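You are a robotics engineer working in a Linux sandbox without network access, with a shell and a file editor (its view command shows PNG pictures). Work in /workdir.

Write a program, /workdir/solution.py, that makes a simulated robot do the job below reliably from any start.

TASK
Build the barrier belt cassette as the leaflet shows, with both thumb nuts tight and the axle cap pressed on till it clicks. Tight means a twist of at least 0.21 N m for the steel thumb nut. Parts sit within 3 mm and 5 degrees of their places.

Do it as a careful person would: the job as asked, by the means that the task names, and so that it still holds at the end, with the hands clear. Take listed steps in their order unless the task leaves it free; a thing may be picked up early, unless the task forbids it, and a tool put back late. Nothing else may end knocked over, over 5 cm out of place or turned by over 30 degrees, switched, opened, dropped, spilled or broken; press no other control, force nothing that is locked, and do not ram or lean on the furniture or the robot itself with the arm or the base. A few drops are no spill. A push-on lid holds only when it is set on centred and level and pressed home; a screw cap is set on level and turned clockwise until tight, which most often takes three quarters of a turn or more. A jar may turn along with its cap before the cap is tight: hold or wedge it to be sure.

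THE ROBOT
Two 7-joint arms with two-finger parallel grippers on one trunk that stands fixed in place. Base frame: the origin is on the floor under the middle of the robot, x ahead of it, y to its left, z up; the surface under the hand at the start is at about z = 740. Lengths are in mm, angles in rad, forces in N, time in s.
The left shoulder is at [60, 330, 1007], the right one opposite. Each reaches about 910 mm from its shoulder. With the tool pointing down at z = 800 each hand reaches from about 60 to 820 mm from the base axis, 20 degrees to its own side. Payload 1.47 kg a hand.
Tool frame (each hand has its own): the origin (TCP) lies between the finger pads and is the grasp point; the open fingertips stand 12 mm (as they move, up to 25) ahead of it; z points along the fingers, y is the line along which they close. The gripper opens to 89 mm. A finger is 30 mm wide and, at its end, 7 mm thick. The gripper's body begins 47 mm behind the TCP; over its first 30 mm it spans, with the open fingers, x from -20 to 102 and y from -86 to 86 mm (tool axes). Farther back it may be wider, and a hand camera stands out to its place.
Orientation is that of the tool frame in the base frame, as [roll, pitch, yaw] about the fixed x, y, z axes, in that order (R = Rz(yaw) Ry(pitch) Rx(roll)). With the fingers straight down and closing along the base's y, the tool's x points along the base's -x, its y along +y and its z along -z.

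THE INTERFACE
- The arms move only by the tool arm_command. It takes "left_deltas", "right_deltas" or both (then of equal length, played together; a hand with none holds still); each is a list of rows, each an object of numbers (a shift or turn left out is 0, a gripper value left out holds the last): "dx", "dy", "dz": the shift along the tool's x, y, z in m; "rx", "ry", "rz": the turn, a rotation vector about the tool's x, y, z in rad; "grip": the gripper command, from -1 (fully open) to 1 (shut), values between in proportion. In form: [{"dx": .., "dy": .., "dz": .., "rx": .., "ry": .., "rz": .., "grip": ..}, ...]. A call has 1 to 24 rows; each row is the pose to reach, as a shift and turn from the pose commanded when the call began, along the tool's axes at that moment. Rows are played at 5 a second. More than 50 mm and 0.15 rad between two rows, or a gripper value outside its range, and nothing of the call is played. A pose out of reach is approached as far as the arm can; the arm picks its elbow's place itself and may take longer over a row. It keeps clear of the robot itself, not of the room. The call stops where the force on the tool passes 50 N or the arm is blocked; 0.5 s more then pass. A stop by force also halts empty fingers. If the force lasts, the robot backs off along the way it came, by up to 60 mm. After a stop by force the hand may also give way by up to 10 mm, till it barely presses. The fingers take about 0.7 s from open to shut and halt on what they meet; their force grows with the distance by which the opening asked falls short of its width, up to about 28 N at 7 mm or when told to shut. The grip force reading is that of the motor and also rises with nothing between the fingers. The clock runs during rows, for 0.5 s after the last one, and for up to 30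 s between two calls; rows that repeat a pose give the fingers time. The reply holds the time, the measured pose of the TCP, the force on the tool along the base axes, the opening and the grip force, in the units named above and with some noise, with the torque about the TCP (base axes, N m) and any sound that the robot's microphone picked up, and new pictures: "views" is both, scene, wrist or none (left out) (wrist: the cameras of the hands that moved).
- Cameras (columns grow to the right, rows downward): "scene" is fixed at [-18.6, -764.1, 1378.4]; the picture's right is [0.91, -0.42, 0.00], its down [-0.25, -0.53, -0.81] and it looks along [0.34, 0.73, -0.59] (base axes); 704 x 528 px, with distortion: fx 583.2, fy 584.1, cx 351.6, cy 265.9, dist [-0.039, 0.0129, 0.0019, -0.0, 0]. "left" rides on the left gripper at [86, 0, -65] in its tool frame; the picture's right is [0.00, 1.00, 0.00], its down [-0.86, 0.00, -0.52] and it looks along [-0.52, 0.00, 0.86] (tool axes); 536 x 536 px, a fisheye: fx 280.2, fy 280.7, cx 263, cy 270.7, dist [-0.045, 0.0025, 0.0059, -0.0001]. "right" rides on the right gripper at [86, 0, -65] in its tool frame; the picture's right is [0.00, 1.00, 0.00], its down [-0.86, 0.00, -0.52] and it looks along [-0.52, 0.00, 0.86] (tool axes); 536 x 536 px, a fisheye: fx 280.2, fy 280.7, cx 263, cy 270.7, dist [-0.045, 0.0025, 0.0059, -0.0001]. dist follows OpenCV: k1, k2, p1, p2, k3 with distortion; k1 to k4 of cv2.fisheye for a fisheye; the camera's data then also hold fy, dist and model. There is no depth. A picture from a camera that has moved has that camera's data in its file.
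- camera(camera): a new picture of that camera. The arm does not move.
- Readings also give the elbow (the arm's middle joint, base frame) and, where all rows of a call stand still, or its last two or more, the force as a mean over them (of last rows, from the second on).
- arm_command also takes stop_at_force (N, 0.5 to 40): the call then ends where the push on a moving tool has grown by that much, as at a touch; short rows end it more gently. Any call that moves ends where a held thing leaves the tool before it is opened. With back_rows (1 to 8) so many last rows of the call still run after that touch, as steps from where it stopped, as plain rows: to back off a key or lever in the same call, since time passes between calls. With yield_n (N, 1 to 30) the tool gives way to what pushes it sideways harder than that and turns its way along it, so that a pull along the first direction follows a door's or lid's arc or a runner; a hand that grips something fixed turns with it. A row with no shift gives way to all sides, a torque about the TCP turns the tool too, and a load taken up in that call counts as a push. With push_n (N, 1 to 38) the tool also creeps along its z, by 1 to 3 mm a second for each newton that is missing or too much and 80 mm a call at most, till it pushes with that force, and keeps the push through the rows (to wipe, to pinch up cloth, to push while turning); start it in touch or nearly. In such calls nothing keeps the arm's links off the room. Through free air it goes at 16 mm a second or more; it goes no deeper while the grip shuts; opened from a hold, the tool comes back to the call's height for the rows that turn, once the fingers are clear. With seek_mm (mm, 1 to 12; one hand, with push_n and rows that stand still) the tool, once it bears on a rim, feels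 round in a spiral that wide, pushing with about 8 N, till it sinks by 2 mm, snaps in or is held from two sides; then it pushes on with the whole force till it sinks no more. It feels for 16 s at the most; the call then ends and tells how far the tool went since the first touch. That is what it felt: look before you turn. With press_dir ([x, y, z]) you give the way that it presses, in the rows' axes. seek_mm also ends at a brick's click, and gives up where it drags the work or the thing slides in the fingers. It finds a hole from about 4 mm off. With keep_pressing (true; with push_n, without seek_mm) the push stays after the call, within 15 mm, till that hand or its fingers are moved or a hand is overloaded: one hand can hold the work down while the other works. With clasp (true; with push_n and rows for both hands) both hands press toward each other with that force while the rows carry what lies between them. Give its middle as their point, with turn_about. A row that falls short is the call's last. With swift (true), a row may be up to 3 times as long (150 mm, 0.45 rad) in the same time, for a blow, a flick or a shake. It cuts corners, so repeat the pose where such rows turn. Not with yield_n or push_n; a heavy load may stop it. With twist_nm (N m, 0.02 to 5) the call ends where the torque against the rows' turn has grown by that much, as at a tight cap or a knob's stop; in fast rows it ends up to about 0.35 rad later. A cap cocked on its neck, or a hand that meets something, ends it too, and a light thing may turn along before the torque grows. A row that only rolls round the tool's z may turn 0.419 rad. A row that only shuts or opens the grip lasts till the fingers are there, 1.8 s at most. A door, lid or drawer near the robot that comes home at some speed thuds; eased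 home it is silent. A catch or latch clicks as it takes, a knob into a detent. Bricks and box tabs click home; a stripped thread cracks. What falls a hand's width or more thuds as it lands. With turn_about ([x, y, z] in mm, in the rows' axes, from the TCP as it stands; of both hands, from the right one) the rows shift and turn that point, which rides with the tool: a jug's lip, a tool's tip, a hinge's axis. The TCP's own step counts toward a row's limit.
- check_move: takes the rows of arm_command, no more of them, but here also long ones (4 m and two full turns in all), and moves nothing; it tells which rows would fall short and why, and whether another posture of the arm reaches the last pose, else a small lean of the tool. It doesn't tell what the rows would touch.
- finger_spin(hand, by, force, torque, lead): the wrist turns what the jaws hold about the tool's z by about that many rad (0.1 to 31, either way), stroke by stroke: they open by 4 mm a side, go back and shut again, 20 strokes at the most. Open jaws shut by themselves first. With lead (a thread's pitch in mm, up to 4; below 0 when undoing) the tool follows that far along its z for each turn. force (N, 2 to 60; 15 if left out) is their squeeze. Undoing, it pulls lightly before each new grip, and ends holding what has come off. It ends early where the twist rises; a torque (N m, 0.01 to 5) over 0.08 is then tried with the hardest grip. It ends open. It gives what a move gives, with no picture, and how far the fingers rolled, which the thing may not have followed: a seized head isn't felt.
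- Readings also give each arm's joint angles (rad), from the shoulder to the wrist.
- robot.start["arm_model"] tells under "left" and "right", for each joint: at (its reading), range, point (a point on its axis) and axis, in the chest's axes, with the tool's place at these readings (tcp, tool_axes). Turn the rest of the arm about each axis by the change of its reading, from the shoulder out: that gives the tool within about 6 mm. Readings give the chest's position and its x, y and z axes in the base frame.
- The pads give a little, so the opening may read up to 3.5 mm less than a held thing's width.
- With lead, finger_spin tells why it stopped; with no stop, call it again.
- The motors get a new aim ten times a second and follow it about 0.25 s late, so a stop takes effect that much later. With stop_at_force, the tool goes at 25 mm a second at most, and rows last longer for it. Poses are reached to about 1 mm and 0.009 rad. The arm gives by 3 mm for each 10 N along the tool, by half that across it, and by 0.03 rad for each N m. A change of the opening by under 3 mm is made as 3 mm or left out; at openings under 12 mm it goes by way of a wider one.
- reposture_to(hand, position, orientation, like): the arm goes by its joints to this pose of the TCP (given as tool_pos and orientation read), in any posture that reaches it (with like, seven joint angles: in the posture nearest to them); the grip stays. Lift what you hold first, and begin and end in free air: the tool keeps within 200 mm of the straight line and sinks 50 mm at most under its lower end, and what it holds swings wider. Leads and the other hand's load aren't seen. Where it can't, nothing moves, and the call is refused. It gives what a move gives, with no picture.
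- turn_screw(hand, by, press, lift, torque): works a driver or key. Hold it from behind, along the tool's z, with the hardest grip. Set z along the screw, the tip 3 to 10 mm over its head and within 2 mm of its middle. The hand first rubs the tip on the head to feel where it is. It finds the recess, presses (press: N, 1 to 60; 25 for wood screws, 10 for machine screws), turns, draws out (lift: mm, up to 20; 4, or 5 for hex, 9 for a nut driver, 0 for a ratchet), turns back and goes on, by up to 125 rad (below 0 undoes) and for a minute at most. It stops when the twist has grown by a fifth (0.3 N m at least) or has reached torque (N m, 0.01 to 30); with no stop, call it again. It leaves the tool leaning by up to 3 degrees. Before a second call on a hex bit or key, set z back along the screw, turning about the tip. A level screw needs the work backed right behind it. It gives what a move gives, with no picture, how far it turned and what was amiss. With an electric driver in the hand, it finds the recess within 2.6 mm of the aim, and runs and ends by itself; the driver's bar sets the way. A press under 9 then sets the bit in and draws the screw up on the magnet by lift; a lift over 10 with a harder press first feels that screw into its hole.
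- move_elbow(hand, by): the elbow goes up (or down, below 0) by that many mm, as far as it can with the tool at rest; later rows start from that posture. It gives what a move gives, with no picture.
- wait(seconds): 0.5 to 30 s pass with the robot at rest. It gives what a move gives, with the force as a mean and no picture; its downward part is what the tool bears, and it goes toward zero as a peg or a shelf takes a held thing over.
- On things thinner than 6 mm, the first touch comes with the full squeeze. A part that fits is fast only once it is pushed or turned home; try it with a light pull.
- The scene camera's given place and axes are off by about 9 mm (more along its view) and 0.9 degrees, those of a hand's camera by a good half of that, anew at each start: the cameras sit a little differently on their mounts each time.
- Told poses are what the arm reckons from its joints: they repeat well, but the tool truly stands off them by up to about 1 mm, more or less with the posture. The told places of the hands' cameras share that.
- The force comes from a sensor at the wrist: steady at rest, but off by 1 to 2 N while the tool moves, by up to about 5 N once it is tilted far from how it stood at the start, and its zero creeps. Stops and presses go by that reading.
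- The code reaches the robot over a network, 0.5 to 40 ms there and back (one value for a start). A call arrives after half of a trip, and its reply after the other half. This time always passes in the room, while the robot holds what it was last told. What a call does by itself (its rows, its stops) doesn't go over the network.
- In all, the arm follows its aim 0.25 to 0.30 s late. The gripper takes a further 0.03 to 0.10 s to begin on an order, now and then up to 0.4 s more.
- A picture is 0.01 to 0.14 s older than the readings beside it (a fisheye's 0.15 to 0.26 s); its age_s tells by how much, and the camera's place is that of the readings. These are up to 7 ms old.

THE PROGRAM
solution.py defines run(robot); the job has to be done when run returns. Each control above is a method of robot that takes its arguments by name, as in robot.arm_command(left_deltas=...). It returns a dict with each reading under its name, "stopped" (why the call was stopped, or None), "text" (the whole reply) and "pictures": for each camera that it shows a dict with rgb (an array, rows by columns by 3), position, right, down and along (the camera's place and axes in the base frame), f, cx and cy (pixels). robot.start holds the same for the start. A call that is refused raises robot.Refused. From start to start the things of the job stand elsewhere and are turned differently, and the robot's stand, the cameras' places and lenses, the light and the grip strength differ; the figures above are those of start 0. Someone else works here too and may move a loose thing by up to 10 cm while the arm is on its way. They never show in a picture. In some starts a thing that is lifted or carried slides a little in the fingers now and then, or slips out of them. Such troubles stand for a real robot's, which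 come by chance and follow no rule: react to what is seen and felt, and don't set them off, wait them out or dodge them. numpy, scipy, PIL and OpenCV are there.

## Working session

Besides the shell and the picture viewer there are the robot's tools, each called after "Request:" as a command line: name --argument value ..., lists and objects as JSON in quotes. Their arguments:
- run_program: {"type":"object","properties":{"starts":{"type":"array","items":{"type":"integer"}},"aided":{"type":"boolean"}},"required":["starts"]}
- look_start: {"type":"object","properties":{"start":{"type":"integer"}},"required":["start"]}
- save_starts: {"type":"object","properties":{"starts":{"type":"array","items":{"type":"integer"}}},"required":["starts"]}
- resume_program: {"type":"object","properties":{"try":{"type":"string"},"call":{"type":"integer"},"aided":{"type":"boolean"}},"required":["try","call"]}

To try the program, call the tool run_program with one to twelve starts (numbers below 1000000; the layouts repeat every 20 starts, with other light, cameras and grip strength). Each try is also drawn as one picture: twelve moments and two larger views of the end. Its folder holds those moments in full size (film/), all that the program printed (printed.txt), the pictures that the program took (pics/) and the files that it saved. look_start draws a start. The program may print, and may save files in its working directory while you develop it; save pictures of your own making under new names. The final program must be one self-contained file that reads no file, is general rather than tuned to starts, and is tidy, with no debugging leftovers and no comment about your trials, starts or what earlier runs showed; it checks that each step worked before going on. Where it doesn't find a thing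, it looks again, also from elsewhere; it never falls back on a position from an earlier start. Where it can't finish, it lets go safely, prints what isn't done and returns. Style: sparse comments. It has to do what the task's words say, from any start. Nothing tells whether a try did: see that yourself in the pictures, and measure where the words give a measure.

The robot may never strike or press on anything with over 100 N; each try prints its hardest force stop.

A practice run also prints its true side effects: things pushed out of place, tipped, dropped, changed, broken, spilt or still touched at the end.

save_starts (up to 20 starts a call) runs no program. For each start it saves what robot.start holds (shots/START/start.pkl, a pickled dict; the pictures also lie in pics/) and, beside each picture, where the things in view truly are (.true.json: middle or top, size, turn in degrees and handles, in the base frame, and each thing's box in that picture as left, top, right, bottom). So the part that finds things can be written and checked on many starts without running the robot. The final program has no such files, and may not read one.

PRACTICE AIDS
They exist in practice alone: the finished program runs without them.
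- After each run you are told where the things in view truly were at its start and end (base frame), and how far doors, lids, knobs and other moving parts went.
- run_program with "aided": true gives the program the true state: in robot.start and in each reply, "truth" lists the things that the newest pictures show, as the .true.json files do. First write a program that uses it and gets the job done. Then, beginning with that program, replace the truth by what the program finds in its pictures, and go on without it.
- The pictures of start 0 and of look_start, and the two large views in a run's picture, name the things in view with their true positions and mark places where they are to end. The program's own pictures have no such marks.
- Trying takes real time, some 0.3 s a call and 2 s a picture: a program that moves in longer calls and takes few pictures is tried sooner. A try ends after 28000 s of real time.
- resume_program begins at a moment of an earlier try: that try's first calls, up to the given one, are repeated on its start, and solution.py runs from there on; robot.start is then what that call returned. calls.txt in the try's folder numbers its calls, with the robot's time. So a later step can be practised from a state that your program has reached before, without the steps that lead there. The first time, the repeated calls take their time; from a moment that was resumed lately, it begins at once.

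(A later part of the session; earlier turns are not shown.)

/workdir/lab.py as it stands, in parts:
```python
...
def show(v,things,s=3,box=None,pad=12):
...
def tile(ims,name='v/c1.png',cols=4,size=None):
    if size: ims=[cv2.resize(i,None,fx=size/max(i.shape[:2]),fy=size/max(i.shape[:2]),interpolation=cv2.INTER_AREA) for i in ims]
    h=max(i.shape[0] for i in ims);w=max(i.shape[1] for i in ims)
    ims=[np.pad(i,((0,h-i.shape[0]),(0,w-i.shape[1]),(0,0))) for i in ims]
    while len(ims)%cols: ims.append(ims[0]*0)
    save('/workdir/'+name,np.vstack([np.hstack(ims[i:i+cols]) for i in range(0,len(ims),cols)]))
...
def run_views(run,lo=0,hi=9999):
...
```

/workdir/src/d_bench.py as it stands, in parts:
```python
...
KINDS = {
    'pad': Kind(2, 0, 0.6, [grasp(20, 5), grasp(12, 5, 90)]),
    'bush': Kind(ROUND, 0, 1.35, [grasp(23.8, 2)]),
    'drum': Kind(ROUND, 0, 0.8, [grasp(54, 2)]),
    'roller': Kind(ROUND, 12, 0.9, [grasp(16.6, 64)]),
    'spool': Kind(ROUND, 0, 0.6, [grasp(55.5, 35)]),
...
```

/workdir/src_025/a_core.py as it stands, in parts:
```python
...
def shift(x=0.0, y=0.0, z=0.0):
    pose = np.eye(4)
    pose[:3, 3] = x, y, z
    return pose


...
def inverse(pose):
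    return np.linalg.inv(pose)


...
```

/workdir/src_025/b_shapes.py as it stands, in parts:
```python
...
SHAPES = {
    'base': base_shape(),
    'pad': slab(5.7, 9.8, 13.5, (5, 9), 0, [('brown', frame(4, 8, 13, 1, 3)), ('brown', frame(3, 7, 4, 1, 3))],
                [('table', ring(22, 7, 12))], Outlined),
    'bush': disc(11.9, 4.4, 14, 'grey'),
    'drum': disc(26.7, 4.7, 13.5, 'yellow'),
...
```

```bash
cd /workdir && ./lg 029_start43 200 | sed -n 18,92p | cut -c1-170
```

```text
[82]   seated (0.0 -0.7 0.2 @0.5) 0.53 1.00
[82]   room 50.00
[82] 1 pad [-25.   0.] right (379.9 -320.1 0.0 @32.5) 129.80
[87]   follow (379.9 -320.8 0.0 @34.0) 1.00 1.00
[90]   follow (379.6 -321.0 0.0 @34.3) 0.97 1.00
[92]   gripped 23.20 [-0.1  0.   0.2]
[94]     true brake pad [380.0, -321.0, 912.0] [905.0, 919.0] yaw -146.00 tilt 0
[95]     true brake pad [620.0, 8.0, 912.0] [905.0, 919.0] yaw 9.00 tilt 3
[96]     true brake pad [620.0, 8.0, 912.0] [905.0, 920.0] yaw 9.00 tilt 3
[97]   held [-0.13 -0.03  0.01  0.01 -0.04 -0.22] [0.9]
[97]   base (547.5 36.4 0.4 @-169.7) 0.79 (547.5 36.4 0.3 @-169.7) 0.80
[98]     true brake pad [575.0, 40.0, 897.0] [890.0, 904.0] yaw 13.00 tilt 2
[104]   seat [-0.41 -0.25  0.52 -0.14  0.1  -0.06] [0.71]
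[105]   tap 0 0 1.20 14.91 -0.01 F [ 1.29 -0.83 -2.15]
[108]   seat [-0.11  0.09  0.13 -0.13  0.15 -0.01] [0.72]
[110]   tap 0 0 2.40 14.69 -0.02 F [ 2.75 -0.36 -3.2 ]
[113]   seat [ 0.36  0.12 -0.05 -0.13  0.14  0.03] [0.67]
[115]   tap 0.60 0 2.40 14.43 -0.01 F [ 0.56 -2.01 -3.64]
[118]   seat [-0.25 -0.35 -0.04 -0.15  0.11 -0.03] [0.71]
[119]   tap -0.60 0 1.20 15.07 -0.03 F [ 0.92 -1.3  -2.54]
[119]   trouble it does not go in (575.3 38.9 50.5 @-23.0) 23.20 [ 1.27 -1.46 -2.38]
[120]     true brake pad [573.0, 41.0, 881.0] [873.0, 888.0] yaw 13.00 tilt 2
[121]     true brake pad [573.0, 41.0, 911.0] [904.0, 918.0] yaw 13.00 tilt 2
[122]     true brake pad [618.0, 8.0, 912.0] [905.0, 919.0] yaw 9.00 tilt 2
[123]     true brake pad [618.0, 8.0, 912.0] [905.0, 920.0] yaw 9.00 tilt 2
[124]   held [-0.55  0.16  0.01  0.   -0.05 -0.2 ] [0.9]
[124]   base (548.1 36.4 0.6 @-169.8) 0.74 (548.1 36.4 0.5 @-169.8) 0.75
[125]     true brake pad [575.0, 40.0, 897.0] [890.0, 905.0] yaw 13.00 tilt 3
[131]   seat [ 0.35 -0.4   0.24 -0.12  0.1  -0.  ] [0.71]
[133]   tap 0 0 2.40 14.70 -0.00 F [-1.06  1.35 -2.35]
[136]   seat [-0.07 -0.21  0.15 -0.19  0.15  0.02] [0.7]
[137]   tap 0 0.60 1.20 14.77 0.07 F [ 1.88 -1.36 -2.59]
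[140]   seat [-0.07  0.18 -0.17 -0.2   0.11  0.01] [0.68]
[142]   tap 0 -0.60 2.40 14.34 0.01 F [-0.09  0.97 -3.32]
[145]   seat [ 0.12  0.04  0.07 -0.12  0.1  -0.01] [0.71]
[146]   tap 1.20 0 1.20 16.48 0.07 F [-0.16 -0.21 -3.19]
[149]   seat [-0.05 -0.06  0.22 -0.13  0.12  0.02] [0.68]
[150]   tap -1.20 0 1.20 15.55 -0.01 F [ 1.13 -0.68 -2.99]
[150]   trouble it does not go in (576.9 38.0 51.2 @-23.2) 23.20 [ 1.36 -0.81 -2.65]
[151]     true brake pad [573.0, 41.0, 881.0] [874.0, 888.0] yaw 13.00 tilt 3
[152]     true brake pad [572.0, 41.0, 910.0] [903.0, 918.0] yaw 13.00 tilt 3
[153]     true brake pad [618.0, 8.0, 913.0] [906.0, 920.0] yaw 9.00 tilt 2
[155]   held [-0.26 -0.11  0.01  0.   -0.04 -0.25] [0.9]
[155]   base (548.0 36.5 0.6 @-169.7) 0.80 (548.0 36.5 0.5 @-169.7) 0.81
[156]     true brake pad [574.0, 41.0, 897.0] [889.0, 904.0] yaw 13.00 tilt 3
[162]   seat [ 0.12 -0.18  0.34 -0.15  0.11 -0.04] [0.72]
[164]   tap 0 0 2.40 14.25 0.01 F [-0.27 -0.48 -3.41]
[167]   seat [ 0.88  0.1   0.11 -0.17  0.14 -0.3 ] [0.69]
[169]   tap 0.64 0.64 2.40 15.85 0.11 F [-0.56  1.78 -2.95]
[172]   seat [-0.11  0.08 -0.1  -0.1   0.1   0.03] [0.68]
[173]   tap -0.64 0.64 1.20 15.34 0.04 F [ 3.37  0.64 -2.97]
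[176]   seat [-0.07  0.22 -0.19 -0.13  0.08 -0.02] [0.7]
[179]   tap -0.64 -0.64 3.60 12.53 0.03 F [ 0.52  0.   -2.04]
[184]   base (547.2 36.4 1.0 @-170.0) 0.78 (547.2 36.4 1.0 @-170.0) 0.81
[184]   seated (0.3 -0.0 -0.1 @0.4) 0.56 1.00
[184]   room 14.08
[184] 2 bush [0. 0.] right (423.0 -40.5 0.0 @105.0) 257.90
[189]   follow (423.2 -40.5 -0.0 @105.0) 1.00 1.00
[192]   follow (423.0 -40.7 0.1 @105.0) 0.94 1.00
[194]   gripped 23.70 [ 0.  -0.1  0.2]
[196]     true nylon bush [423.0, -40.0, 913.0] [906.0, 920.0] yaw -140.00 tilt 0
[197]     true nylon bush [501.0, -30.0, 913.0] [906.0, 920.0] yaw -13.00 tilt 0
[199]   held [-0.41  0.07 -0.01  0.01 -0.05 -0.  ] [0.71]
[199]   slid [-2.83  0.12  1.87  0.   -0.25 -0.  ] [0.71]
[199]   base (547.2 36.4 0.6 @-170.0) 0.70 (547.2 36.4 0.5 @-170.0) 0.75
[200]     true nylon bush [547.0, 36.0, 897.0] [890.0, 904.0] yaw -10.00 tilt 0
[201]     true nylon bush [547.0, 36.0, 895.0] [888.0, 902.0] yaw -10.00 tilt 0
[202]     true nylon bush [547.0, 36.0, 895.0] [888.0, 903.0] yaw -10.00 tilt 0
[203]     true nylon bush [547.0, 37.0, 879.0] [872.0, 886.0] yaw -10.00 tilt 0
[203]   enter 0 0 True 131.08 [-0.2  -0.11  0.3 ] [ 0.01 -0.03  0.  ]
[205]   lowered 68.78 69.08 [-0.14 -0.03  0.2 ]
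[209]   base (547.3 36.4 0.2 @-170.0) 0.80 (547.3 36.3 0.3 @-170.0) 0.83
[209]   seated (-0.2 0.2 0.5 @-0.0) 0.92 1.00
[209]   room 34.52
[209] 3 drum [0. 0.] right (400.2 -194.8 0.0 @90.0) 304.30
```

```bash
cd /workdir && ./lg 029_start47 200 | sed -n 178,197p | cut -c1-170; ./tr '029_start47' 353 | head -22; cat lab2.py | head -60; grep -n "" runs/029_start47/views.txt | awk -F, '{print $1}' | tr '\n' ' ' | cut -c1-1500; ls runs/029_start47/pics | head -5
```

```text
[343]   slid [ 2.14 -0.15 -1.91 -0.07 -0.15 -0.  ] [0.71]
[343]   base (400.8 107.1 0.0 @88.4) 0.70 (400.7 107.2 0.1 @88.3) 0.70
[344]     true corner pillar [451.0, 155.0, 937.0] [890.0, 984.0] yaw -9.00 tilt 0
[345]     true corner pillar [451.0, 155.0, 923.0] [876.0, 970.0] yaw -9.00 tilt 0
[347]   enter 0 0 True 118.87 [-0.69  0.42  0.3 ] [ 0.06 -0.08  0.01]
[349]   lowered 12.07 10.00 [-0.98  0.73 -0.9 ]
[353]   base (401.5 107.1 0.4 @88.5) 0.68 (401.4 107.1 0.4 @88.4) 0.71
[353]   seated (-0.4 -0.2 -0.2 @-0.0) 0.68 1.00
[353]   room 45.11
[353] 11 pillar [-49.  49.] left (370.4 272.5 12.0 @60.0) 562.30
[358]   follow (370.6 271.7 12.0 @60.0) 0.85 1.00
[361]   follow (370.5 271.9 12.0 @60.0) 0.81 1.00
[363]   gripped 15.70 [-0.7 -0.2  0.4]
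[365]     true corner pillar [371.0, 273.0, 952.0] [905.0, 999.0] yaw -98.00 tilt 1
[366]     true corner pillar [321.0, 110.0, 952.0] [905.0, 999.0] yaw 23.00 tilt 0
[368]   held [-0.15  0.03 -0.01 -0.08 -0.01  0.  ] [0.53]
[368]   slid [ 3.05  0.07 -2.49 -0.16  0.13  0.01] [0.69]
[368]   base (400.7 107.1 0.0 @88.3) 0.77 (400.5 107.3 0.0 @88.4) 0.70
[369]     true corner pillar [346.0, 60.0, 934.0] [888.0, 981.0] yaw 20.00 tilt 1
[370]     true corner pillar [347.0, 60.0, 921.0] [874.0, 967.0] yaw 20.00 tilt 1
== runs/029_start47
[388]   trouble it does not go in (348.5 61.4 214.8 @178.1) 15.70 [-0.4   0.01 -0.8 ]
[412]   trouble it does not go in (347.5 60.6 214.5 @178.6) 15.70 [-0.7   0.12 -0.3 ]
[437]   TROUBLE it is not in its place (341.0 57.2 194.6 @178.0) 21.30 [-1.  -0.6  0. ]
[471]   found pillar [278.02  88.2    7.12] up [-1.   0.1  0. ] 0.64 [ 0.61  0.96  1.    1.    4.    1.   -0.24  0.91]
[471]   rescue right 82.59 (244.3 91.5 26.7 @174.4) tilt 60.00 width 15.38 rest [-0. -0.  1.] push None room 50.00
[483]   set down -6.49 (380.0 -40.0 0.0 @174.4) (400.0 -42.0 81.3 @174.4)
[488]   touched -1.81 [ 0.66  0.41 -0.74]
[507]   found pillar [381.25 -38.68  46.75] up [0. 0. 1.] 1 0
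[716]   seated (0.2 -0.1 0.1 @-0.0) 0.97 1.00
from lab import *
import glob
import lab;exec(open("/workdir/src/e_job.py").read(),lab.__dict__);from lab import *
def log(*items):
    print(' '.join('(%.1f %.1f %.1f @%.1f)'%(*i[:3,3],np.degrees(yaw_of(i))) if isinstance(i,np.ndarray) and i.shape==(4,4) else '%.2f'%i if isinstance(i,float) else str(i) for i in items))
class R:
    start={f'{s}_{n}':v for s in ('left','right') for n,v in (('tool_pos',[400,0,1000]),('orientation',[3.14,0,0]),('finger_gap',88))}
def job_at(run,done):
    s=pickle.load(open(glob.glob(f'/workdir/runs/{run}/state{done:02d}.pkl')[0],'rb'));job=Job(R);b=job.bench
    for a,m in zip(job.arms,s['mounts']): a.mount,a.aside,a.wall=(*m,450)[:3]
    job.busy,b.base,b.clutter=job.arms[s['busy']],s['base'],s['clutter'].astype(float)
    b.table,b.stands=s['table'],[(Shape([Solid(*x) for x in sh],[]),p) for sh,p in s['stands']]
    b.things=[Thing(*t) for t in s['things']];b.todo=[STEPS[i] for i in s['left']]
    for i,step in enumerate(STEPS):
        if i not in s['left']: b.built+=SHAPES[step.kind].moved(step.seat)
    return job
def lay(kind,rot,x=400,y=0,z=0):
    sh=WHOLE_SHAPES[kind];p=shift(x,y)@rot@shift(*-middle_of(sh));return Thing(kind,raised(p,z-lowest(sh,p)))
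tl=lambda t:np.degrees(np.arctan2(t[2,0],-t[2,2])).round()
lab.log=log
1:(5 2:(8 3:(11 4:(14 5:(18 6:(21 7:(24 8:(27 9:(32 10:(35 11:(38 12:(42 13:(45 14:(48 15:(51 16:(57 17:(60 18:(67 19:(74 20:(82 21:(87 22:(90 23:(97 24:(104 25:(109 26:(114 27:(119 28:(127 29:(132 30:(135 31:(142 32:(152 33:(157 34:(160 35:(167 36:(177 37:(183 38:(186 39:(193 40:(203 41:(208 42:(211 43:(218 44:(228 45:(233 46:(236 47:(243 48:(253 49:(258 50:(261 51:(268 52:(278 53:(283 54:(286 55:(293 56:(303 57:(308 58:(311 59:(318 60:(328 61:(333 62:(336 63:(343 64:(353 65:(358 66:(361 67:(368 68:(392 69:(416 70:(437 71:(439 72:(447 73:(450 74:(453 75:(456 76:(462 77:(465 78:(468 79:(471 80:(479 81:(486 82:(490 83:(498 84:(501 85:(504 86:(507 87:(511 88:(514 89:(521 90:(531 91:(536 92:(539 93:(546 94:(557 95:(562 96:(565 97:(572 98:(583 99:(588 100:(591 101:(598 102:(609 103:(615 104:(618 105:(625 106:(635 107:(640 108:(643 109:(650 110:(661 111:(666 112:(669 113:(676 114:(687 115:(692 116:(695 117:(702 118:(716 
000_left.json
000_left.png
000_right.json
000_right.png
000_scene.json
```

```bash
cd /workdir && cat lab.py; cat src/b_shapes.py | sed -n 1,250p
```

```text
import glob,os,json,time,pickle
exec(''.join(open(f'/workdir/src/{n}.py').read() for n in ('a_core','b_shapes','b_vision','c_arm','d_bench','d_search')))
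from geo import save
TRUTH=json.load(open('/workdir/truth20.json'))
NOM=shift(86,0,-65);NOM[:3,:3]=Rotation.from_matrix(np.array([[0,1,0],[-.8548,0,-.5189],[-.5189,0,.8548]]).T).as_matrix()
class FakeArm:
    def __init__(s,side): s.side=side;s.mount=np.eye(4);s.gap=88.8;s.pose=np.eye(4)
def views(folder,gap=88.8):
    arms={k:FakeArm(k) for k in ('left','right')};out={'left':[],'right':[]}
    for f in sorted(glob.glob(folder+'/pics/*.png')):
        n=os.path.basename(f)[:-4];side=n.split('_')[1]
        if side=='scene' or n.startswith('000'): continue
        p=json.load(open(f[:-4]+'.json'));p['rgb']=cv2.imread(f)[...,::-1]
        v=View(p,arms[side]);v.hand=v.told@inverse(NOM);v.name=n;out[side].append(v)
    return out
def truth(start,name): return [flat(t['centre'][0],t['centre'][1],deg(t['yaw']),t['foot_top_z'][0]-740) for t in TRUTH[str(start%20)] if t['name'].endswith(name)]
def show(v,things,s=3,box=None,pad=12):
    P=[]
    for shape,pose in things:
        e=shape.edges(carry(inverse(pose),v.eye[:3,3]));p=carry(pose,e[:,:3]);P.append(v.project(p[v.shows(p,things)]))
    uv=np.vstack(P) if P else np.zeros((0,2))
    if box is None: box=np.r_[np.maximum(uv.min(0)-pad,0),np.minimum(uv.max(0)+pad,535)].astype(int)
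    box=np.array(box)
    im=cv2.resize(v.image[box[1]:box[3],box[0]:box[2]].clip(0,255).astype(np.uint8),None,fx=s,fy=s,interpolation=cv2.INTER_CUBIC)
    for p in uv: cv2.circle(im,tuple(int(a) for a in ((p-box[:2]+.5)*s-.5)*16),16,(255,0,255),-1,cv2.LINE_AA,4)
    return im
def tile(ims,name='v/c1.png',cols=4,size=None):
    if size: ims=[cv2.resize(i,None,fx=size/max(i.shape[:2]),fy=size/max(i.shape[:2]),interpolation=cv2.INTER_AREA) for i in ims]
    h=max(i.shape[0] for i in ims);w=max(i.shape[1] for i in ims)
    ims=[np.pad(i,((0,h-i.shape[0]),(0,w-i.shape[1]),(0,0))) for i in ims]
    while len(ims)%cols: ims.append(ims[0]*0)
    save('/workdir/'+name,np.vstack([np.hstack(ims[i:i+cols]) for i in range(0,len(ims),cols)]))
np.set_printoptions(precision=2,suppress=True,linewidth=160)
def run_views(run,lo=0,hi=9999):
    folder=f'/workdir/runs/{run}' if os.path.isdir(f'/workdir/runs/{run}') else sorted(glob.glob(f'/workdir/runs/{run}*'))[0]
    meta=[eval(l) for l in open(folder+'/views.txt')]
    files=[f for f in sorted(glob.glob(folder+'/pics/*.png'),key=lambda f:int(os.path.basename(f).split('_')[0])) if not os.path.basename(f).startswith('000')][-len(meta):]
    out={}
    for (call,side,gap,pose,mount),f in zip(meta,files):
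        if not lo<=call<=hi: continue
        a=FakeArm(side);a.gap=gap;a.pose=np.array(pose);a.mount=np.array(mount)
        p=json.load(open(f[:-4]+'.json'));p['rgb']=cv2.imread(f)[...,::-1]
        try: out[call]=View(p,a)
        except Failed: print('no table',call)
    return out
def pic(v,box=(0,0,536,536),s=1): return show(v,[],s,box)
def built(n):
    b=SHAPES['base']
    for st in STEPS[:n]: b=b+SHAPES[st.kind].moved(st.seat)
    return b
def ringfit(vs,x,y,r,z,solid):
    sh=Shape([solid],[ring(r,z,24)])
    pl=lambda v: shift(x+v[0],y+v[1],v[2])@np.diag([1+v[3]/r,1+v[3]/r,1,1])
    val,sup=fit([Sighting(v,sh,pl) for v in vs],(2,2,2,1),(2,1.5,1.5,1.5))
    print('   r %.2f z %.2f at %.2f %.2f'%(r+val[3],z+val[2],x+val[0],y+val[1]),sup)


# Shapes

Solid = namedtuple('Solid', 'x y low high half_x half_y round')


def post(radius, high, low=0.0, x=0.0, y=0.0):
    return Solid(x, y, low, high, radius, radius, True)


def block(half_x, half_y, high, low=0.0, x=0.0, y=0.0):
    return Solid(x, y, low, high, half_x, half_y, False)


def ring(radius, z, count=16, x=0.0, y=0.0):
    """Edge points round a level circle, as rows of place and direction."""
    angle = (np.arange(count) + 0.5) * TURN / count
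    cos, sin = np.cos(angle), np.sin(angle)
    return np.c_[x + radius * cos, y + radius * sin, np.full(count, z), -sin, cos, np.zeros(count)]


def line(start, end, count):
    start, way = np.array(start, float), np.subtract(end, start)
    share = (np.arange(count)[:, None] + 1) / (count + 1)
    return np.c_[start + share * way, np.tile(way / np.linalg.norm(way), (count, 1))]


def frame(half_x, half_y, z, count_x, count_y, x=0.0, y=0.0):
    corners = [(x + a * half_x, y + b * half_y, z) for a, b in ((-1, -1), (1, -1), (1, 1), (-1, 1), (-1, -1))]
    return np.vstack([line(corners[i], corners[i + 1], (count_x, count_y)[i % 2]) for i in range(4)])


def move_edges(pose, edges):
    return np.c_[carry(pose, edges[:, :3]), edges[:, 3:] @ pose[:3, :3].T]


@dataclass
class Shape:
    """A thing in its own frame: its bulk, its edges, its round flanks, and the colours on and around it."""
    solids: list
    rims: list
    flanks: list = field(default_factory=list)
    spots: list = field(default_factory=list)
    ground: list = field(default_factory=list)

    def __add__(self, other):
        return Shape(self.solids + other.solids, self.rims + other.rims, self.flanks + other.flanks,
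                     self.spots + other.spots, self.ground + other.ground)

    def moved(self, pose):
        """Its bulk and edges after a shift and quarter turns about z."""
        def move(solid):
            x, y, low = carry(pose, (solid.x, solid.y, solid.low))
            halves = np.abs(pose[:2, :2]) @ (solid.half_x, solid.half_y)
            return Solid(x, y, low, solid.high + pose[2, 3], *halves, solid.round)
        return Shape([move(solid) for solid in self.solids], [move_edges(pose, rim) for rim in self.rims],
                     [move(solid) for solid in self.flanks])

    @property
    def height(self):
        return max(solid.high for solid in self.solids)

    def skin(self, pitch):
        """Points on its sides and tops."""
        points = []
        for x, y, low, high, half_x, half_y, is_round in self.solids:
            for scale, bottom in ((1, low), (0.5, high), (0, high)):
                a, b = scale * half_x + 0.01, scale * half_y + 0.01
                for z in np.linspace(high, bottom, int(np.ceil((high - bottom) / pitch)) + 1):
                    points.append(ring(a, z, 4 * int(2 * a / pitch) + 4, x, y) if is_round else
                                  frame(a, b, z, int(2.5 * a / pitch) + 1, int(2.5 * b / pitch) + 1, x, y))
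        return np.vstack(points)[:, :3]

    @cached_property
    def cloud(self):
        return self.skin(8)

    def edges(self, eye):
        edges = list(self.rims)
        for solid in self.flanks:
            x, y = eye[0] - solid.x, eye[1] - solid.y
            spread = np.arccos(min(1, solid.half_x / np.hypot(x, y)))
            for angle in np.arctan2(y, x) + np.array([-spread, spread]):
                at = solid.x + solid.half_x * np.cos(angle), solid.y + solid.half_x * np.sin(angle)
                edges.append(line((*at, solid.low), (*at, solid.high), int((solid.high - solid.low) / 11) + 2))
        return np.vstack(edges)


class Outlined(Shape):
    """A shape whose faces look too much alike to show the edges between them."""

    def edges(self, eye):
        edges = super().edges(eye)
        rays = edges[:, :3] - eye
        aside = np.cross(edges[:, 3:], rays)
        aside *= 0.6 / np.linalg.norm(aside, axis=1, keepdims=True)
        inner = np.all([blocked(edges[:, :3] + rays + side * aside, eye, self.solids, 0) for side in (-1, 1)], 0)
        return edges[~inner]


def blocked(points, eye, solids, margin=-0.15):
    """Which points the solids hide from the eye."""
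    rays = eye - points
    rays = np.where(np.abs(rays) < 1e-6, 1e-6, rays)
    hidden = np.zeros(len(points), bool)
    for solid in solids:
        low = np.array([solid.x - solid.half_x, solid.y - solid.half_y, solid.low]) - margin
        high = np.array([solid.x + solid.half_x, solid.y + solid.half_y, solid.high]) + margin
        a, b = (low - points) / rays, (high - points) / rays
        enter, leave = np.minimum(a, b).max(1).clip(0), np.maximum(a, b).min(1).clip(None, 1)
        if solid.round:
            offset, level = points[:, :2] - (solid.x, solid.y), rays[:, :2]
            nearest = np.clip(-(offset * level).sum(1) / (level ** 2).sum(1), enter, np.maximum(enter, leave))
            leave[np.linalg.norm(offset + nearest[:, None] * level, axis=1) > solid.half_x + margin] = -1
        hidden |= leave > enter
    return hidden


def gripper(gap):
    """The hand as boxes in the tool frame; the last two are the camera and its stalk."""
    tip, half = tip_reach(gap), gap / 2
    boxes = [block(24, 50.5, -47, -62, x=4), block(26, 50.5, -62, -80, x=3), block(29, 50.5, -80, -100, x=2),
             block(38, 50, -100, -260), block(12, 14, -82, -120, x=-42)]
    for side in (-1, 1):
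        boxes += [block(15, 3.5, tip, tip - 42, y=side * (half + 3.5)),
                  block(8, 3, tip - 7, tip - 42, y=side * (half + 10)),
                  block(14, 8, tip - 42, tip - 54, y=side * (half + 11)),
                  block(7, 10, tip - 46, tip - 60, y=side * (half + 24)),
                  block(7, 19, tip - 60, tip - 96, y=side * (min(half, 34) + 33))]
    return boxes + [block(17, 14, -60, -100, x=88), block(22, 6, -85, -125, x=52)]


def hand_corners(gap):
    return np.array([corner for x, y, low, high, half_x, half_y, _ in gripper(gap)
                     for corner in product((x - half_x, x + half_x), (y - half_y, y + half_y), (low, high))])


def depth_in(solids, points):
    """How deep each point lies in the solids; below zero, how far it is from them."""
    depth = np.full(len(points), -50.0)
    for x, y, low, high, half_x, half_y, is_round in solids:
        out = np.abs(points - (x, y, (low + high) / 2))
        if is_round:
            out[:, :2] = np.hypot(out[:, 0], out[:, 1])[:, None] * (1, 0)
        out -= half_x, half_y, (high - low) / 2
        depth = np.maximum(depth, -np.linalg.norm(out.clip(0), axis=1) - out.max(1).clip(None, 0))
    return depth


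def clearance(tool, gap, points):
    """How far the hand at a pose stays from points; below zero if it meets them."""
    local = carry(inverse(tool), points)
    return -depth_in(gripper(gap), local[np.hypot(local[:, 0] - 20, local[:, 1]) < 130]).max(initial=-50)


def disc(radius, bore, height, colour):
    shape = Shape([post(radius, height)], [ring(radius, height, 12 + 4 * int(radius / 4))],
                  spots=[(colour, ring(0.6 * radius + 0.3 * bore, height, 8))],
                  ground=[('table', ring(radius + 9, height, 12))])
    return shape + Shape([], [ring(bore, height, 12)], spots=[('dark', ring(1, height, 3))]) if bore else shape


def tube(radius, height, colour):
    return Shape([post(radius, height)], [ring(radius, height), ring(4.45, height, 12)], [post(radius, height)],
                 [(colour, ring(0.5 * radius + 2.3, height, 8)), ('dark', ring(2, height, 4))])


def slab(half_x, half_y, height, counts, foot, spots, ground, style=Shape):
    """A box that stands sunk up to the height of its foot."""
    corners = [(a * half_x, b * half_y) for a in (-1, 1) for b in (-1, 1)]
    rims = [frame(half_x, half_y, height, *counts), frame(half_x, half_y, foot, counts[0], 0 if foot else counts[1])]
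    rims += [line((*at, foot), (*at, height), int(height / 15) + 2) for at in corners]
    return style([block(half_x, half_y, height)], rims, spots=spots, ground=ground)


def barrel(radius, high, low=0.0, bore=0.0, ends=None):
    rims = [ring(radius, z, 12 + 4 * int(radius / 4)) for z in (low, high)]
    rims += [ring(bore, z, 10) for z in (ends or (low, high)) if bore]
    return Shape([post(radius, high, low)], rims, [post(radius, high, low)])


def brick(half_x, half_y, height, counts):
    shape = slab(half_x, half_y, height, counts, 0, [], [], Outlined)
    shape.rims += [line((a * half_x, b * half_y, 0), (a * half_x, b * half_y, height), 3) for a in (-1, 1) for b in (-1, 1)]
    return shape


PLATE = 12.0
CORNERS = [(49, 49), (-49, -49), (49, -49), (-49, 49)]
STUDS = CORNERS[2:]
PINS = [(11, -51), (-11, -51)]
SLOTS = [flat(-52.3, 0, np.pi / 2), flat(0, 52.3), flat(52.3, 0, np.pi / 2)]
AXLE_TOP, ROD_TOP, STUD_TOP, PIN_TOP, SLOT_TOP, POCKET_TOP = 138.0, 114.0, 126.0, 96.0, 24.0, 15.0
STAND_TOP = 26.0


def base_shape():
    rods = [(0, 0, AXLE_TOP)] + [(x, y, STUD_TOP if (x, y) in STUDS else ROD_TOP) for x, y in CORNERS]
    shape = Shape([block(59, 59, PLATE - 1)], [frame(59, 59, PLATE - 1, 16, 16)],
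                  spots=[('grey', frame(38, 38, PLATE, 3, 3))], ground=[('table', frame(70, 70, 0, 3, 3))])
    for x, y, top in rods + [(x, y, PIN_TOP) for x, y in PINS]:
        shape += Shape([post(4, top - 2, PLATE, x, y)], [ring(2.9 if top == STUD_TOP else 2.2, top, 8, x, y)],
                       [post(3.9, top - 14, PLATE, x, y)])
    for slot in SLOTS:
        shape += Shape([block(40, 4.2, SLOT_TOP)], [frame(37.3, 2.45, SLOT_TOP, 8, 1)]).moved(slot)
        shape.spots.append(('dark', move_edges(slot, line((-37, 0, SLOT_TOP), (37, 0, SLOT_TOP), 6))))
    return shape + Shape([], [frame(7.6, 11.6, POCKET_TOP - 0.5, 2, 4, x) for x in (-25, 25)])


SHAPES = {
    'base': base_shape(),
    'pad': slab(5.7, 9.8, 13.5, (5, 9), 0, [('brown', frame(4, 8, 13, 1, 3)), ('brown', frame(3, 7, 4, 1, 3))],
                [('table', ring(22, 7, 12))], Outlined),
    'bush': disc(11.9, 4.4, 14, 'grey'),
    'drum': disc(26.7, 4.7, 13.5, 'yellow'),
    'spool': disc(26.9, 4.3, 50.3, 'red') + Shape([], [ring(11.4, 50.3), ring(9, 50.3)],
                                                  spots=[('red', ring(22, 2, 8))]),
    'nut': disc(14.5, 4.1, 16.6, 'grey'),
    'cap': disc(10.8, 0, 15, 'red') + Shape([post(8.3, 17)], [ring(10.8, 0, 20)], spots=[('red', ring(7, 2, 8))]),
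    'roller': tube(8.3, 88, 'yellow'),
    'pillar': tube(7.7, 93.5, 'grey'),
    'panel': slab(36.7, 1.9, 92, (12, 5), 12, [('dark', line((-41, 0, z), (41, 0, z), 9)) for z in (91, 55, 20)],
                  [('brown', frame(30, 14, 0, 4, 0))]),
    'lid': Shape([block(60, 60, 6), post(15.7, 20)],
                 [frame(60, 60, 6, 12, 12), ring(15.7, 20), ring(4.85, 20, 12)]
                 + [ring(4.9, 6, 8, x, y) for x, y in CORNERS],
                 spots=[('blue', frame(45, 45, 6, 3, 3))], ground=[('table', frame(70, 70, 0, 3, 3))]),
}
HELD_SHAPES = {**SHAPES, 'panel': SHAPES['panel'] + Shape([], [frame(36.7, 1.9, 0, 0, 7)])}

# The parts as they look from any side; the first solid is the one to grip.
WHOLE_SHAPES = {
    'pad': brick(5.7, 9.8, 13.5, (4, 6)),
    'bush': barrel(11.9, 14, bore=4.4),
    'drum': barrel(26.8, 13.5, bore=4.7),
    'spool': barrel(27.3, 50.3, bore=11.4),
    'nut': barrel(14.5, 16.6, 6, 4.1, (0, 16.6)) + Shape([post(8, 6)], [ring(8, 0, 10)], [post(8, 6)]),
    'cap': barrel(10.8, 15.5, bore=4.2, ends=(0,)),
    'roller': barrel(8.3, 88, bore=4.45),
    'pillar': barrel(7.7, 93.5, bore=4.45),
    'panel': brick(36.7, 1.9, 92, (9, 0)),
    'lid': Shape(SHAPES['lid'].solids[::-1], SHAPES['lid'].rims),
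}
```

```bash
cd /workdir && cat src/b_vision.py
```

```text
# Vision

def ramp(value, zero, one):
    return np.clip((value - zero) / (one - zero), 0, 1)


def sample(image, pixels):
    rows = pixels.reshape(len(pixels), -1, 2).astype(np.float32)
    values = cv2.remap(image, rows, None, cv2.INTER_LINEAR)
    return values.reshape(pixels.shape[:-1] + image.shape[2:])


class View:
    """One picture of a hand camera."""

    def __init__(self, picture, arm):
        self.arm, self.hand, self.gap = arm, arm.pose, arm.gap
        self.told = shift(*np.subtract(picture['position'], (0, 0, TABLE_Z)))
        axes = np.array([picture['right'], picture['down'], picture['along']], float).T
        self.told[:3, :3] = Rotation.from_matrix(axes).as_matrix()
        self.focal = np.array([picture['f'], picture['fy']])
        self.centre = np.array([picture['cx'], picture['cy']])
        self.lens = np.r_[picture['dist'][::-1], 1]
        self.image = cv2.GaussianBlur(np.asarray(picture['rgb'], np.float32), (0, 0), 0.6)
        self.colours = self.classify()

    @property
    def eye(self):
        return self.told @ self.arm.mount

    def classify(self):
        """How well each pixel matches each colour, judged against the table's own."""
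        red, green, blue = cv2.split(np.log(cv2.GaussianBlur(self.image, (0, 0), 0.7) + 8))
        warm, cool, light = red - green, blue - green, np.maximum(red, green)
        table = (warm < -0.13) & (cool - warm > 0.1) & (cool < 0.2) & (light > 4)
        if table.sum() < 500:
            raise Failed('the table is not in view')
        teal = np.median(warm[table])
        warm, cool, light = warm - teal, cool - np.median(cool[table]), light - np.median(light[table])
        return {
            'table': ramp(warm, 0.18, 0.11) * ramp(np.abs(cool), 0.17, 0.09) * ramp(light, -0.9, -0.7),
            'grey': ramp(warm, 0.1, 0.18) * ramp(warm, 0.5, 0.4) * ramp(np.abs(cool), 0.2, 0.13) * ramp(light, -0.7, -0.5),
            'brown': ramp(warm, 0.34, 0.44) * ramp(warm, 0.9, 0.8) * ramp(cool, -0.1, -0.17) * ramp(cool, -0.58, -0.45),
            'yellow': ramp(cool, -0.35, -0.5),
            'red': ramp(warm, 0.75, 0.95),
            'blue': ramp(cool, 0.15, 0.28),
            'dark': ramp(light, -0.1, -0.5),
        }

    def pixels(self, seen):
        """Projects points given in the camera's frame."""
        off = np.hypot(seen[..., 0], seen[..., 1]) + 1e-9
        angle = np.arctan2(off, seen[..., 2])
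        return seen[..., :2] * (angle * np.polyval(self.lens, angle ** 2) / off)[..., None] * self.focal + self.centre

    def project(self, points):
        return self.pixels(carry(inverse(self.eye), points))

    def inside(self, pixels):
        size = self.image.shape[0]
        return (np.abs(pixels - size / 2).max(-1) < size / 2 - 5) & (np.linalg.norm(pixels - size / 2, axis=-1) < 0.53 * size)

    def shows(self, points, things=()):
        """Which points are in the picture and hidden neither by the hand nor by the (shape, pose) things."""
        eye = self.eye[:3, 3]
        shown = self.inside(self.project(points))
        for solids, pose, margin in [(gripper(self.gap)[:-2], self.hand, 0.8)] + [
                (shape.solids, pose, -0.15) for shape, pose in things]:
            local = inverse(pose)
            shown &= ~blocked(carry(local, points), carry(local, eye), solids, margin)
        return shown

    def nearest_edges(self, seen, width):
        """For model edges in the camera's frame: the picture's edge next to each, its normal, and if there is one."""
        at = self.pixels(seen[:, :3])
        along = self.pixels(seen[:, :3] + 0.1 * seen[:, 3:]) - at
        along /= np.linalg.norm(along, axis=1, keepdims=True) + 1e-9
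        across = along[:, ::-1] * (-1, 1)
        offsets = np.arange(-width - 1.5, width + 1.51, 0.25)
        lanes = at[:, None] + offsets[:, None] * across[:, None]
        profile = sum(sample(self.image, lanes + step * along[:, None]) for step in (-1, 0, 1)) / 3
        slope = np.linalg.norm(profile[:, 6:] - profile[:, :-6], axis=2)
        before, middle, after = slope[:, :-2], slope[:, 1:-1], slope[:, 2:]
        offsets = offsets[4:-4]
        merit = ((middle >= before) & (middle > after)) * middle * np.exp(-0.5 * (offsets / width) ** 2)
        best = np.arange(len(at)), merit.argmax(1)
        bend = np.minimum(before[best] - 2 * middle[best] + after[best], -1e-6)
        offset = offsets[best[1]] + 0.125 * np.clip((before[best] - after[best]) / bend, -2, 2)
        return at + offset[:, None] * across, across, merit.max(1) > 11


Sighting = namedtuple('Sighting', 'view shape place others', defaults=[()])


def fit(sightings, spread, widths=(4, 2.5, 1.5, 1.5), start=None):
    """Fits values, with the given spread about zero, so that each sighting's shape at place(values) lies on
    the picture's edges. Returns them and, for each sighting, the share of its edges that were found."""
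    spread = np.array(spread, float)
    values = np.zeros(len(spread)) if start is None else np.array(start, float)
    for width in widths:
        pairs = []
        for view, shape, place, others in sightings:
            pose = place(values)
            edges = shape.edges(carry(inverse(pose), view.eye[:3, 3]))
            edges = edges[view.shows(carry(pose, edges[:, :3]), [(shape, pose), *others])]
            if len(edges) < 6:
                return values, np.zeros(len(sightings))
            lens = inverse(view.eye)
            pairs.append((view, place, lens, edges[:, :3], *view.nearest_edges(move_edges(lens @ pose, edges), width)))

        def misses(trial):
            return [((view.pixels(carry(lens @ place(trial), points)) - target) * across).sum(1)
                    for view, place, lens, points, target, across, _ in pairs]

        found = np.concatenate([pair[-1] for pair in pairs])
        miss = np.concatenate(misses(values))
        slopes = np.array([np.concatenate(misses(values + step)) - miss for step in np.diag(spread * 0.01)]).T / 0.01
        change = np.zeros(len(values))
        for scale in np.geomspace(width, max(0.35, width / 6), 6):
            weight = found / (1 + ((miss + slopes @ change) / scale) ** 2) / max(0.6, width / 3) ** 2
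            change = -np.linalg.solve(slopes.T @ (weight[:, None] * slopes) + np.eye(len(values)),
                                      slopes.T @ (weight * miss) + values / spread)
        values = values + change * spread
    return values, np.array([np.mean(pair[-1] & (np.abs(miss) < 0.9)) for pair, miss in zip(pairs, misses(values))])


def refine(view, shape, pose, others=(), spread=(5, 5, 0.1, 0.5), widths=(4, 2.5, 1.5, 1.5)):
    """Fits x, y, yaw and height of a standing thing."""
    def place(values):
        return pose @ flat(*values)
    values, support = fit([Sighting(view, shape, place, others)], spread, widths)
    return place(values), support[0]


def colour_match(view, shape, pose, others=()):
    """The worst share of a group of the shape's spots that have their colour."""
    shares = [1.0]
    for groups, hiding, unseen in ((shape.spots, others, 0.0), (shape.ground, [(shape, pose), *others], 1.0)):
        for colour, spots in groups:
            points = carry(pose, spots[:, :3])
            points = points[view.shows(points, hiding)]
            enough = len(points) >= len(spots) / 3
            shares.append(sample(view.colours[colour], view.project(points)).mean() if enough else unseen)
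    return min(shares)


def candidates(view, shape, around, reach, yaws, step=2.0, count=4):
    """The likeliest poses of a standing shape within reach of a pose, by edge directions and colours."""
    edges = np.vstack(shape.rims)
    edges = edges[np.abs(edges[:, 5]) < 0.5][::len(edges) // 130 + 1]
    spots = shape.spots + shape.ground
    probes = [(None, edges, 1)] + [(colour, points, 1 / len(spots)) for colour, points in spots]
    inner = int(reach / step)
    border = int(max(np.hypot(*points[:, :2].T).max() for _, points, _ in probes) / step) + 2
    axis = np.arange(-inner - border, inner + border + 1) * step
    grid = np.stack(np.meshgrid(axis, axis, [0], indexing='ij'), -1)[:, :, 0] + around[:3, 3]
    planes, layers = {}, {}

    def layer(z, channel):
        if z not in planes:
            pixels = view.project(grid + (0, 0, z))
            scale = step * view.focal[0] / max(view.eye[2, 3] - around[2, 3] - z, 50)
            image = np.log(sample(cv2.GaussianBlur(view.image, (0, 0), 0.4 * scale), pixels) + 20)
            dx, dy = np.gradient(image, axis=(0, 1))
            tensor = np.dstack([(dx * dx - dy * dy).sum(2), 2 * (dx * dy).sum(2)])
            tensor *= (view.inside(pixels) / ((dx * dx + dy * dy).sum(2) + 0.012))[..., None]
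            planes[z] = pixels, cv2.GaussianBlur(tensor, (0, 0), 0.6)
        if (z, channel) not in layers:
            pixels, tensor = planes[z]
            layers[z, channel] = (sample(view.colours[channel], pixels) if channel in view.colours else
                                  tensor @ np.float32([-np.cos(channel * TURN / 12), -np.sin(channel * TURN / 12)]))
        return layers[z, channel]

    scores = np.zeros((len(yaws), 2 * inner + 1, 2 * inner + 1), np.float32)
    for score, yaw in zip(scores, yaws):
        for colour, part, weight in probes:
            total = np.zeros_like(score)
            for x, y, z, tx, ty, _ in move_edges(spin(z=yaw), part):
                i, j = border + round(x / step), border + round(y / step)
                channel = colour or round(np.arctan2(ty, tx) * 12 / np.pi) % 12
                total += layer(round(z), channel)[i:i + len(score), j:j + len(score)]
            score += total * (weight / len(part))
    best, found = scores.max(0), []
    for _ in range(count):
        i, j = np.unravel_index(best.argmax(), best.shape)
        x, y, z = grid[border + i, border + j]
        found.append((flat(x, y, yaws[scores[:, i, j].argmax()], z), best[i, j]))
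        cv2.circle(best, (int(j), int(i)), int(16 / step), -1, -1)
    return found


def best_quarter(views, shape, pose):
    """Settles which way round a nearly square thing stands."""
    turns = [pose @ spin(z=quarter * TURN / 4) for quarter in range(4)]
    return max(turns, key=lambda turned: sum(refine(view, shape, turned, widths=(1.5,))[1] for view in views))


def calibrate(views, far_views, shape, around):
    """Finds how the camera sits on its mount from views of one thing. Returns the thing's pose and support."""
    arm = views[0].arm
    arm.mount = np.eye(4)
    poses = [candidates(view, shape, around, 36, np.arange(120) * TURN / 120, count=1)[0][0] for view in views]
    poses = [refine(view, shape, pose, spread=(5, 5, 0.05, 10), widths=(5, 4, 3, 2))[0]
             for view, pose in zip(views, poses)]
    terms = np.vstack([np.c_[np.eye(3)[:, :2], -view.told[:3, :3]] for view in views])
    x, y, *offset = np.linalg.lstsq(terms, np.concatenate([pose[:3, 3] for pose in poses]), rcond=None)[0]
    arm.mount = shift(*offset)
    pose = best_quarter(views, shape, flat(x, y, yaw_of(poses[0])))

    def placer(eye):
        return lambda values: eye @ inverse(nudge(values)) @ inverse(eye) @ pose @ flat(*values[6:])

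    for used in (views, views + [view for view in far_views if apart(view.eye, pose) < 330]):
        values, support = fit([Sighting(view, shape, placer(view.eye)) for view in used],
                              (3, 3, 3, 0.01, 0.01, 0.01, 3, 3, 0.05), (3, 2, 1.5, 1.5))
        arm.mount, pose = arm.mount @ nudge(values), pose @ flat(*values[6:])
    return pose, support[:len(views)].min()
```

```bash
cd /workdir && cat > t50.py <<'E'
from lab2 import *
ims=[]
for call in (343,368):
    v=run_views('029_start47',call,call)[call]
    held=inverse(KINDS['pillar'].holds[0].tool)
    box=(200,170,330,400)
    ims.append(show(v,[],4,box))
    for x,z in ((0,0),(3.05,-2.5)):
        ims.append(show(v,[(SHAPES['pillar'],v.hand@shift(x,0,z)@held)],4,box))
tile(ims,cols=3)
E
python3 t50.py; grep -h -B1 '  slid' runs/0[12][0-9]_*/log.txt | python3 -c "
import sys,re
L=[l for l in sys.stdin if 'held' in l or 'slid' in l]
n=0
for a,b in zip(L[::2],L[1::2]):
    f=lambda l:[float(x) for x in re.findall(r'-?\d+\.?\d*',l.split(']',1)[1])]
    A,B=f(a),f(b);n+=1
    if B[-1]>A[-1]+0.15: print(A,B)
print(n)"
```

```text
[0.04, 0.36, 0.0, -0.0, 0.02, -0.0, 0.54] [-3.03, 0.57, 2.64, 0.01, 0.36, -0.01, 0.77]
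[1.1, -0.36, 0.02, -0.03, 0.06, 0.0, 0.31] [-0.74, -0.01, 5.52, 0.0, 0.43, 0.0, 0.79]
[-1.34, 0.29, -0.28, 0.25, -0.01, 0.11, 0.57] [-5.21, -0.24, -1.44, 0.16, -1.05, 0.65, 0.84]
[-0.78, 0.24, -0.07, 0.01, -0.44, -0.0, 0.62] [-0.49, 0.29, -0.65, -0.07, -0.91, -0.02, 0.79]
[1.72, 0.22, 0.09, -0.06, 0.32, 1.29, 0.51] [0.0, -0.86, 2.19, 0.03, -0.11, 1.24, 0.88]
[0.22, -0.51, 0.02, -0.02, 0.1, 0.0, 0.65] [-0.91, -0.43, 1.14, -0.02, 1.3, 0.01, 0.83]
[-0.15, 0.03, -0.01, -0.08, -0.01, 0.0, 0.53] [3.05, 0.07, -2.49, -0.16, 0.13, 0.01, 0.69]
[0.76, 1.76, 0.06, -0.18, 0.0, 0.09, 0.42] [-0.14, -0.11, 3.54, 0.0, 0.1, 0.12, 0.83]
[-0.12, 1.0, -0.0, -0.1, -0.01, -0.0, 0.23] [-0.42, 1.06, 19.94, -0.14, -0.52, -0.04, 0.78]
[1.64, 0.01, 0.55, 0.09, 0.04, 0.1, 0.67] [4.68, -0.15, -1.07, 0.0, -0.01, 0.11, 0.88]
[-1.02, -0.45, -0.01, -0.0, -0.01, 0.0, 0.42] [-1.67, -0.37, 0.35, -0.02, 0.43, 0.01, 0.69]
[0.56, -0.16, 0.02, -0.01, 0.08, -0.0, 0.66] [-0.45, -0.12, 1.01, -0.03, 0.96, 0.0, 0.82]
[-2.63, -0.06, -0.03, 0.0, -0.04, -0.0, 0.5] [0.38, 0.07, -3.04, 0.0, -0.46, 0.0, 0.75]
[-1.14, 0.18, -0.05, 0.06, -0.44, 0.0, 0.57] [-2.93, -0.0, 0.62, -0.02, 0.18, -0.0, 0.84]
118
```

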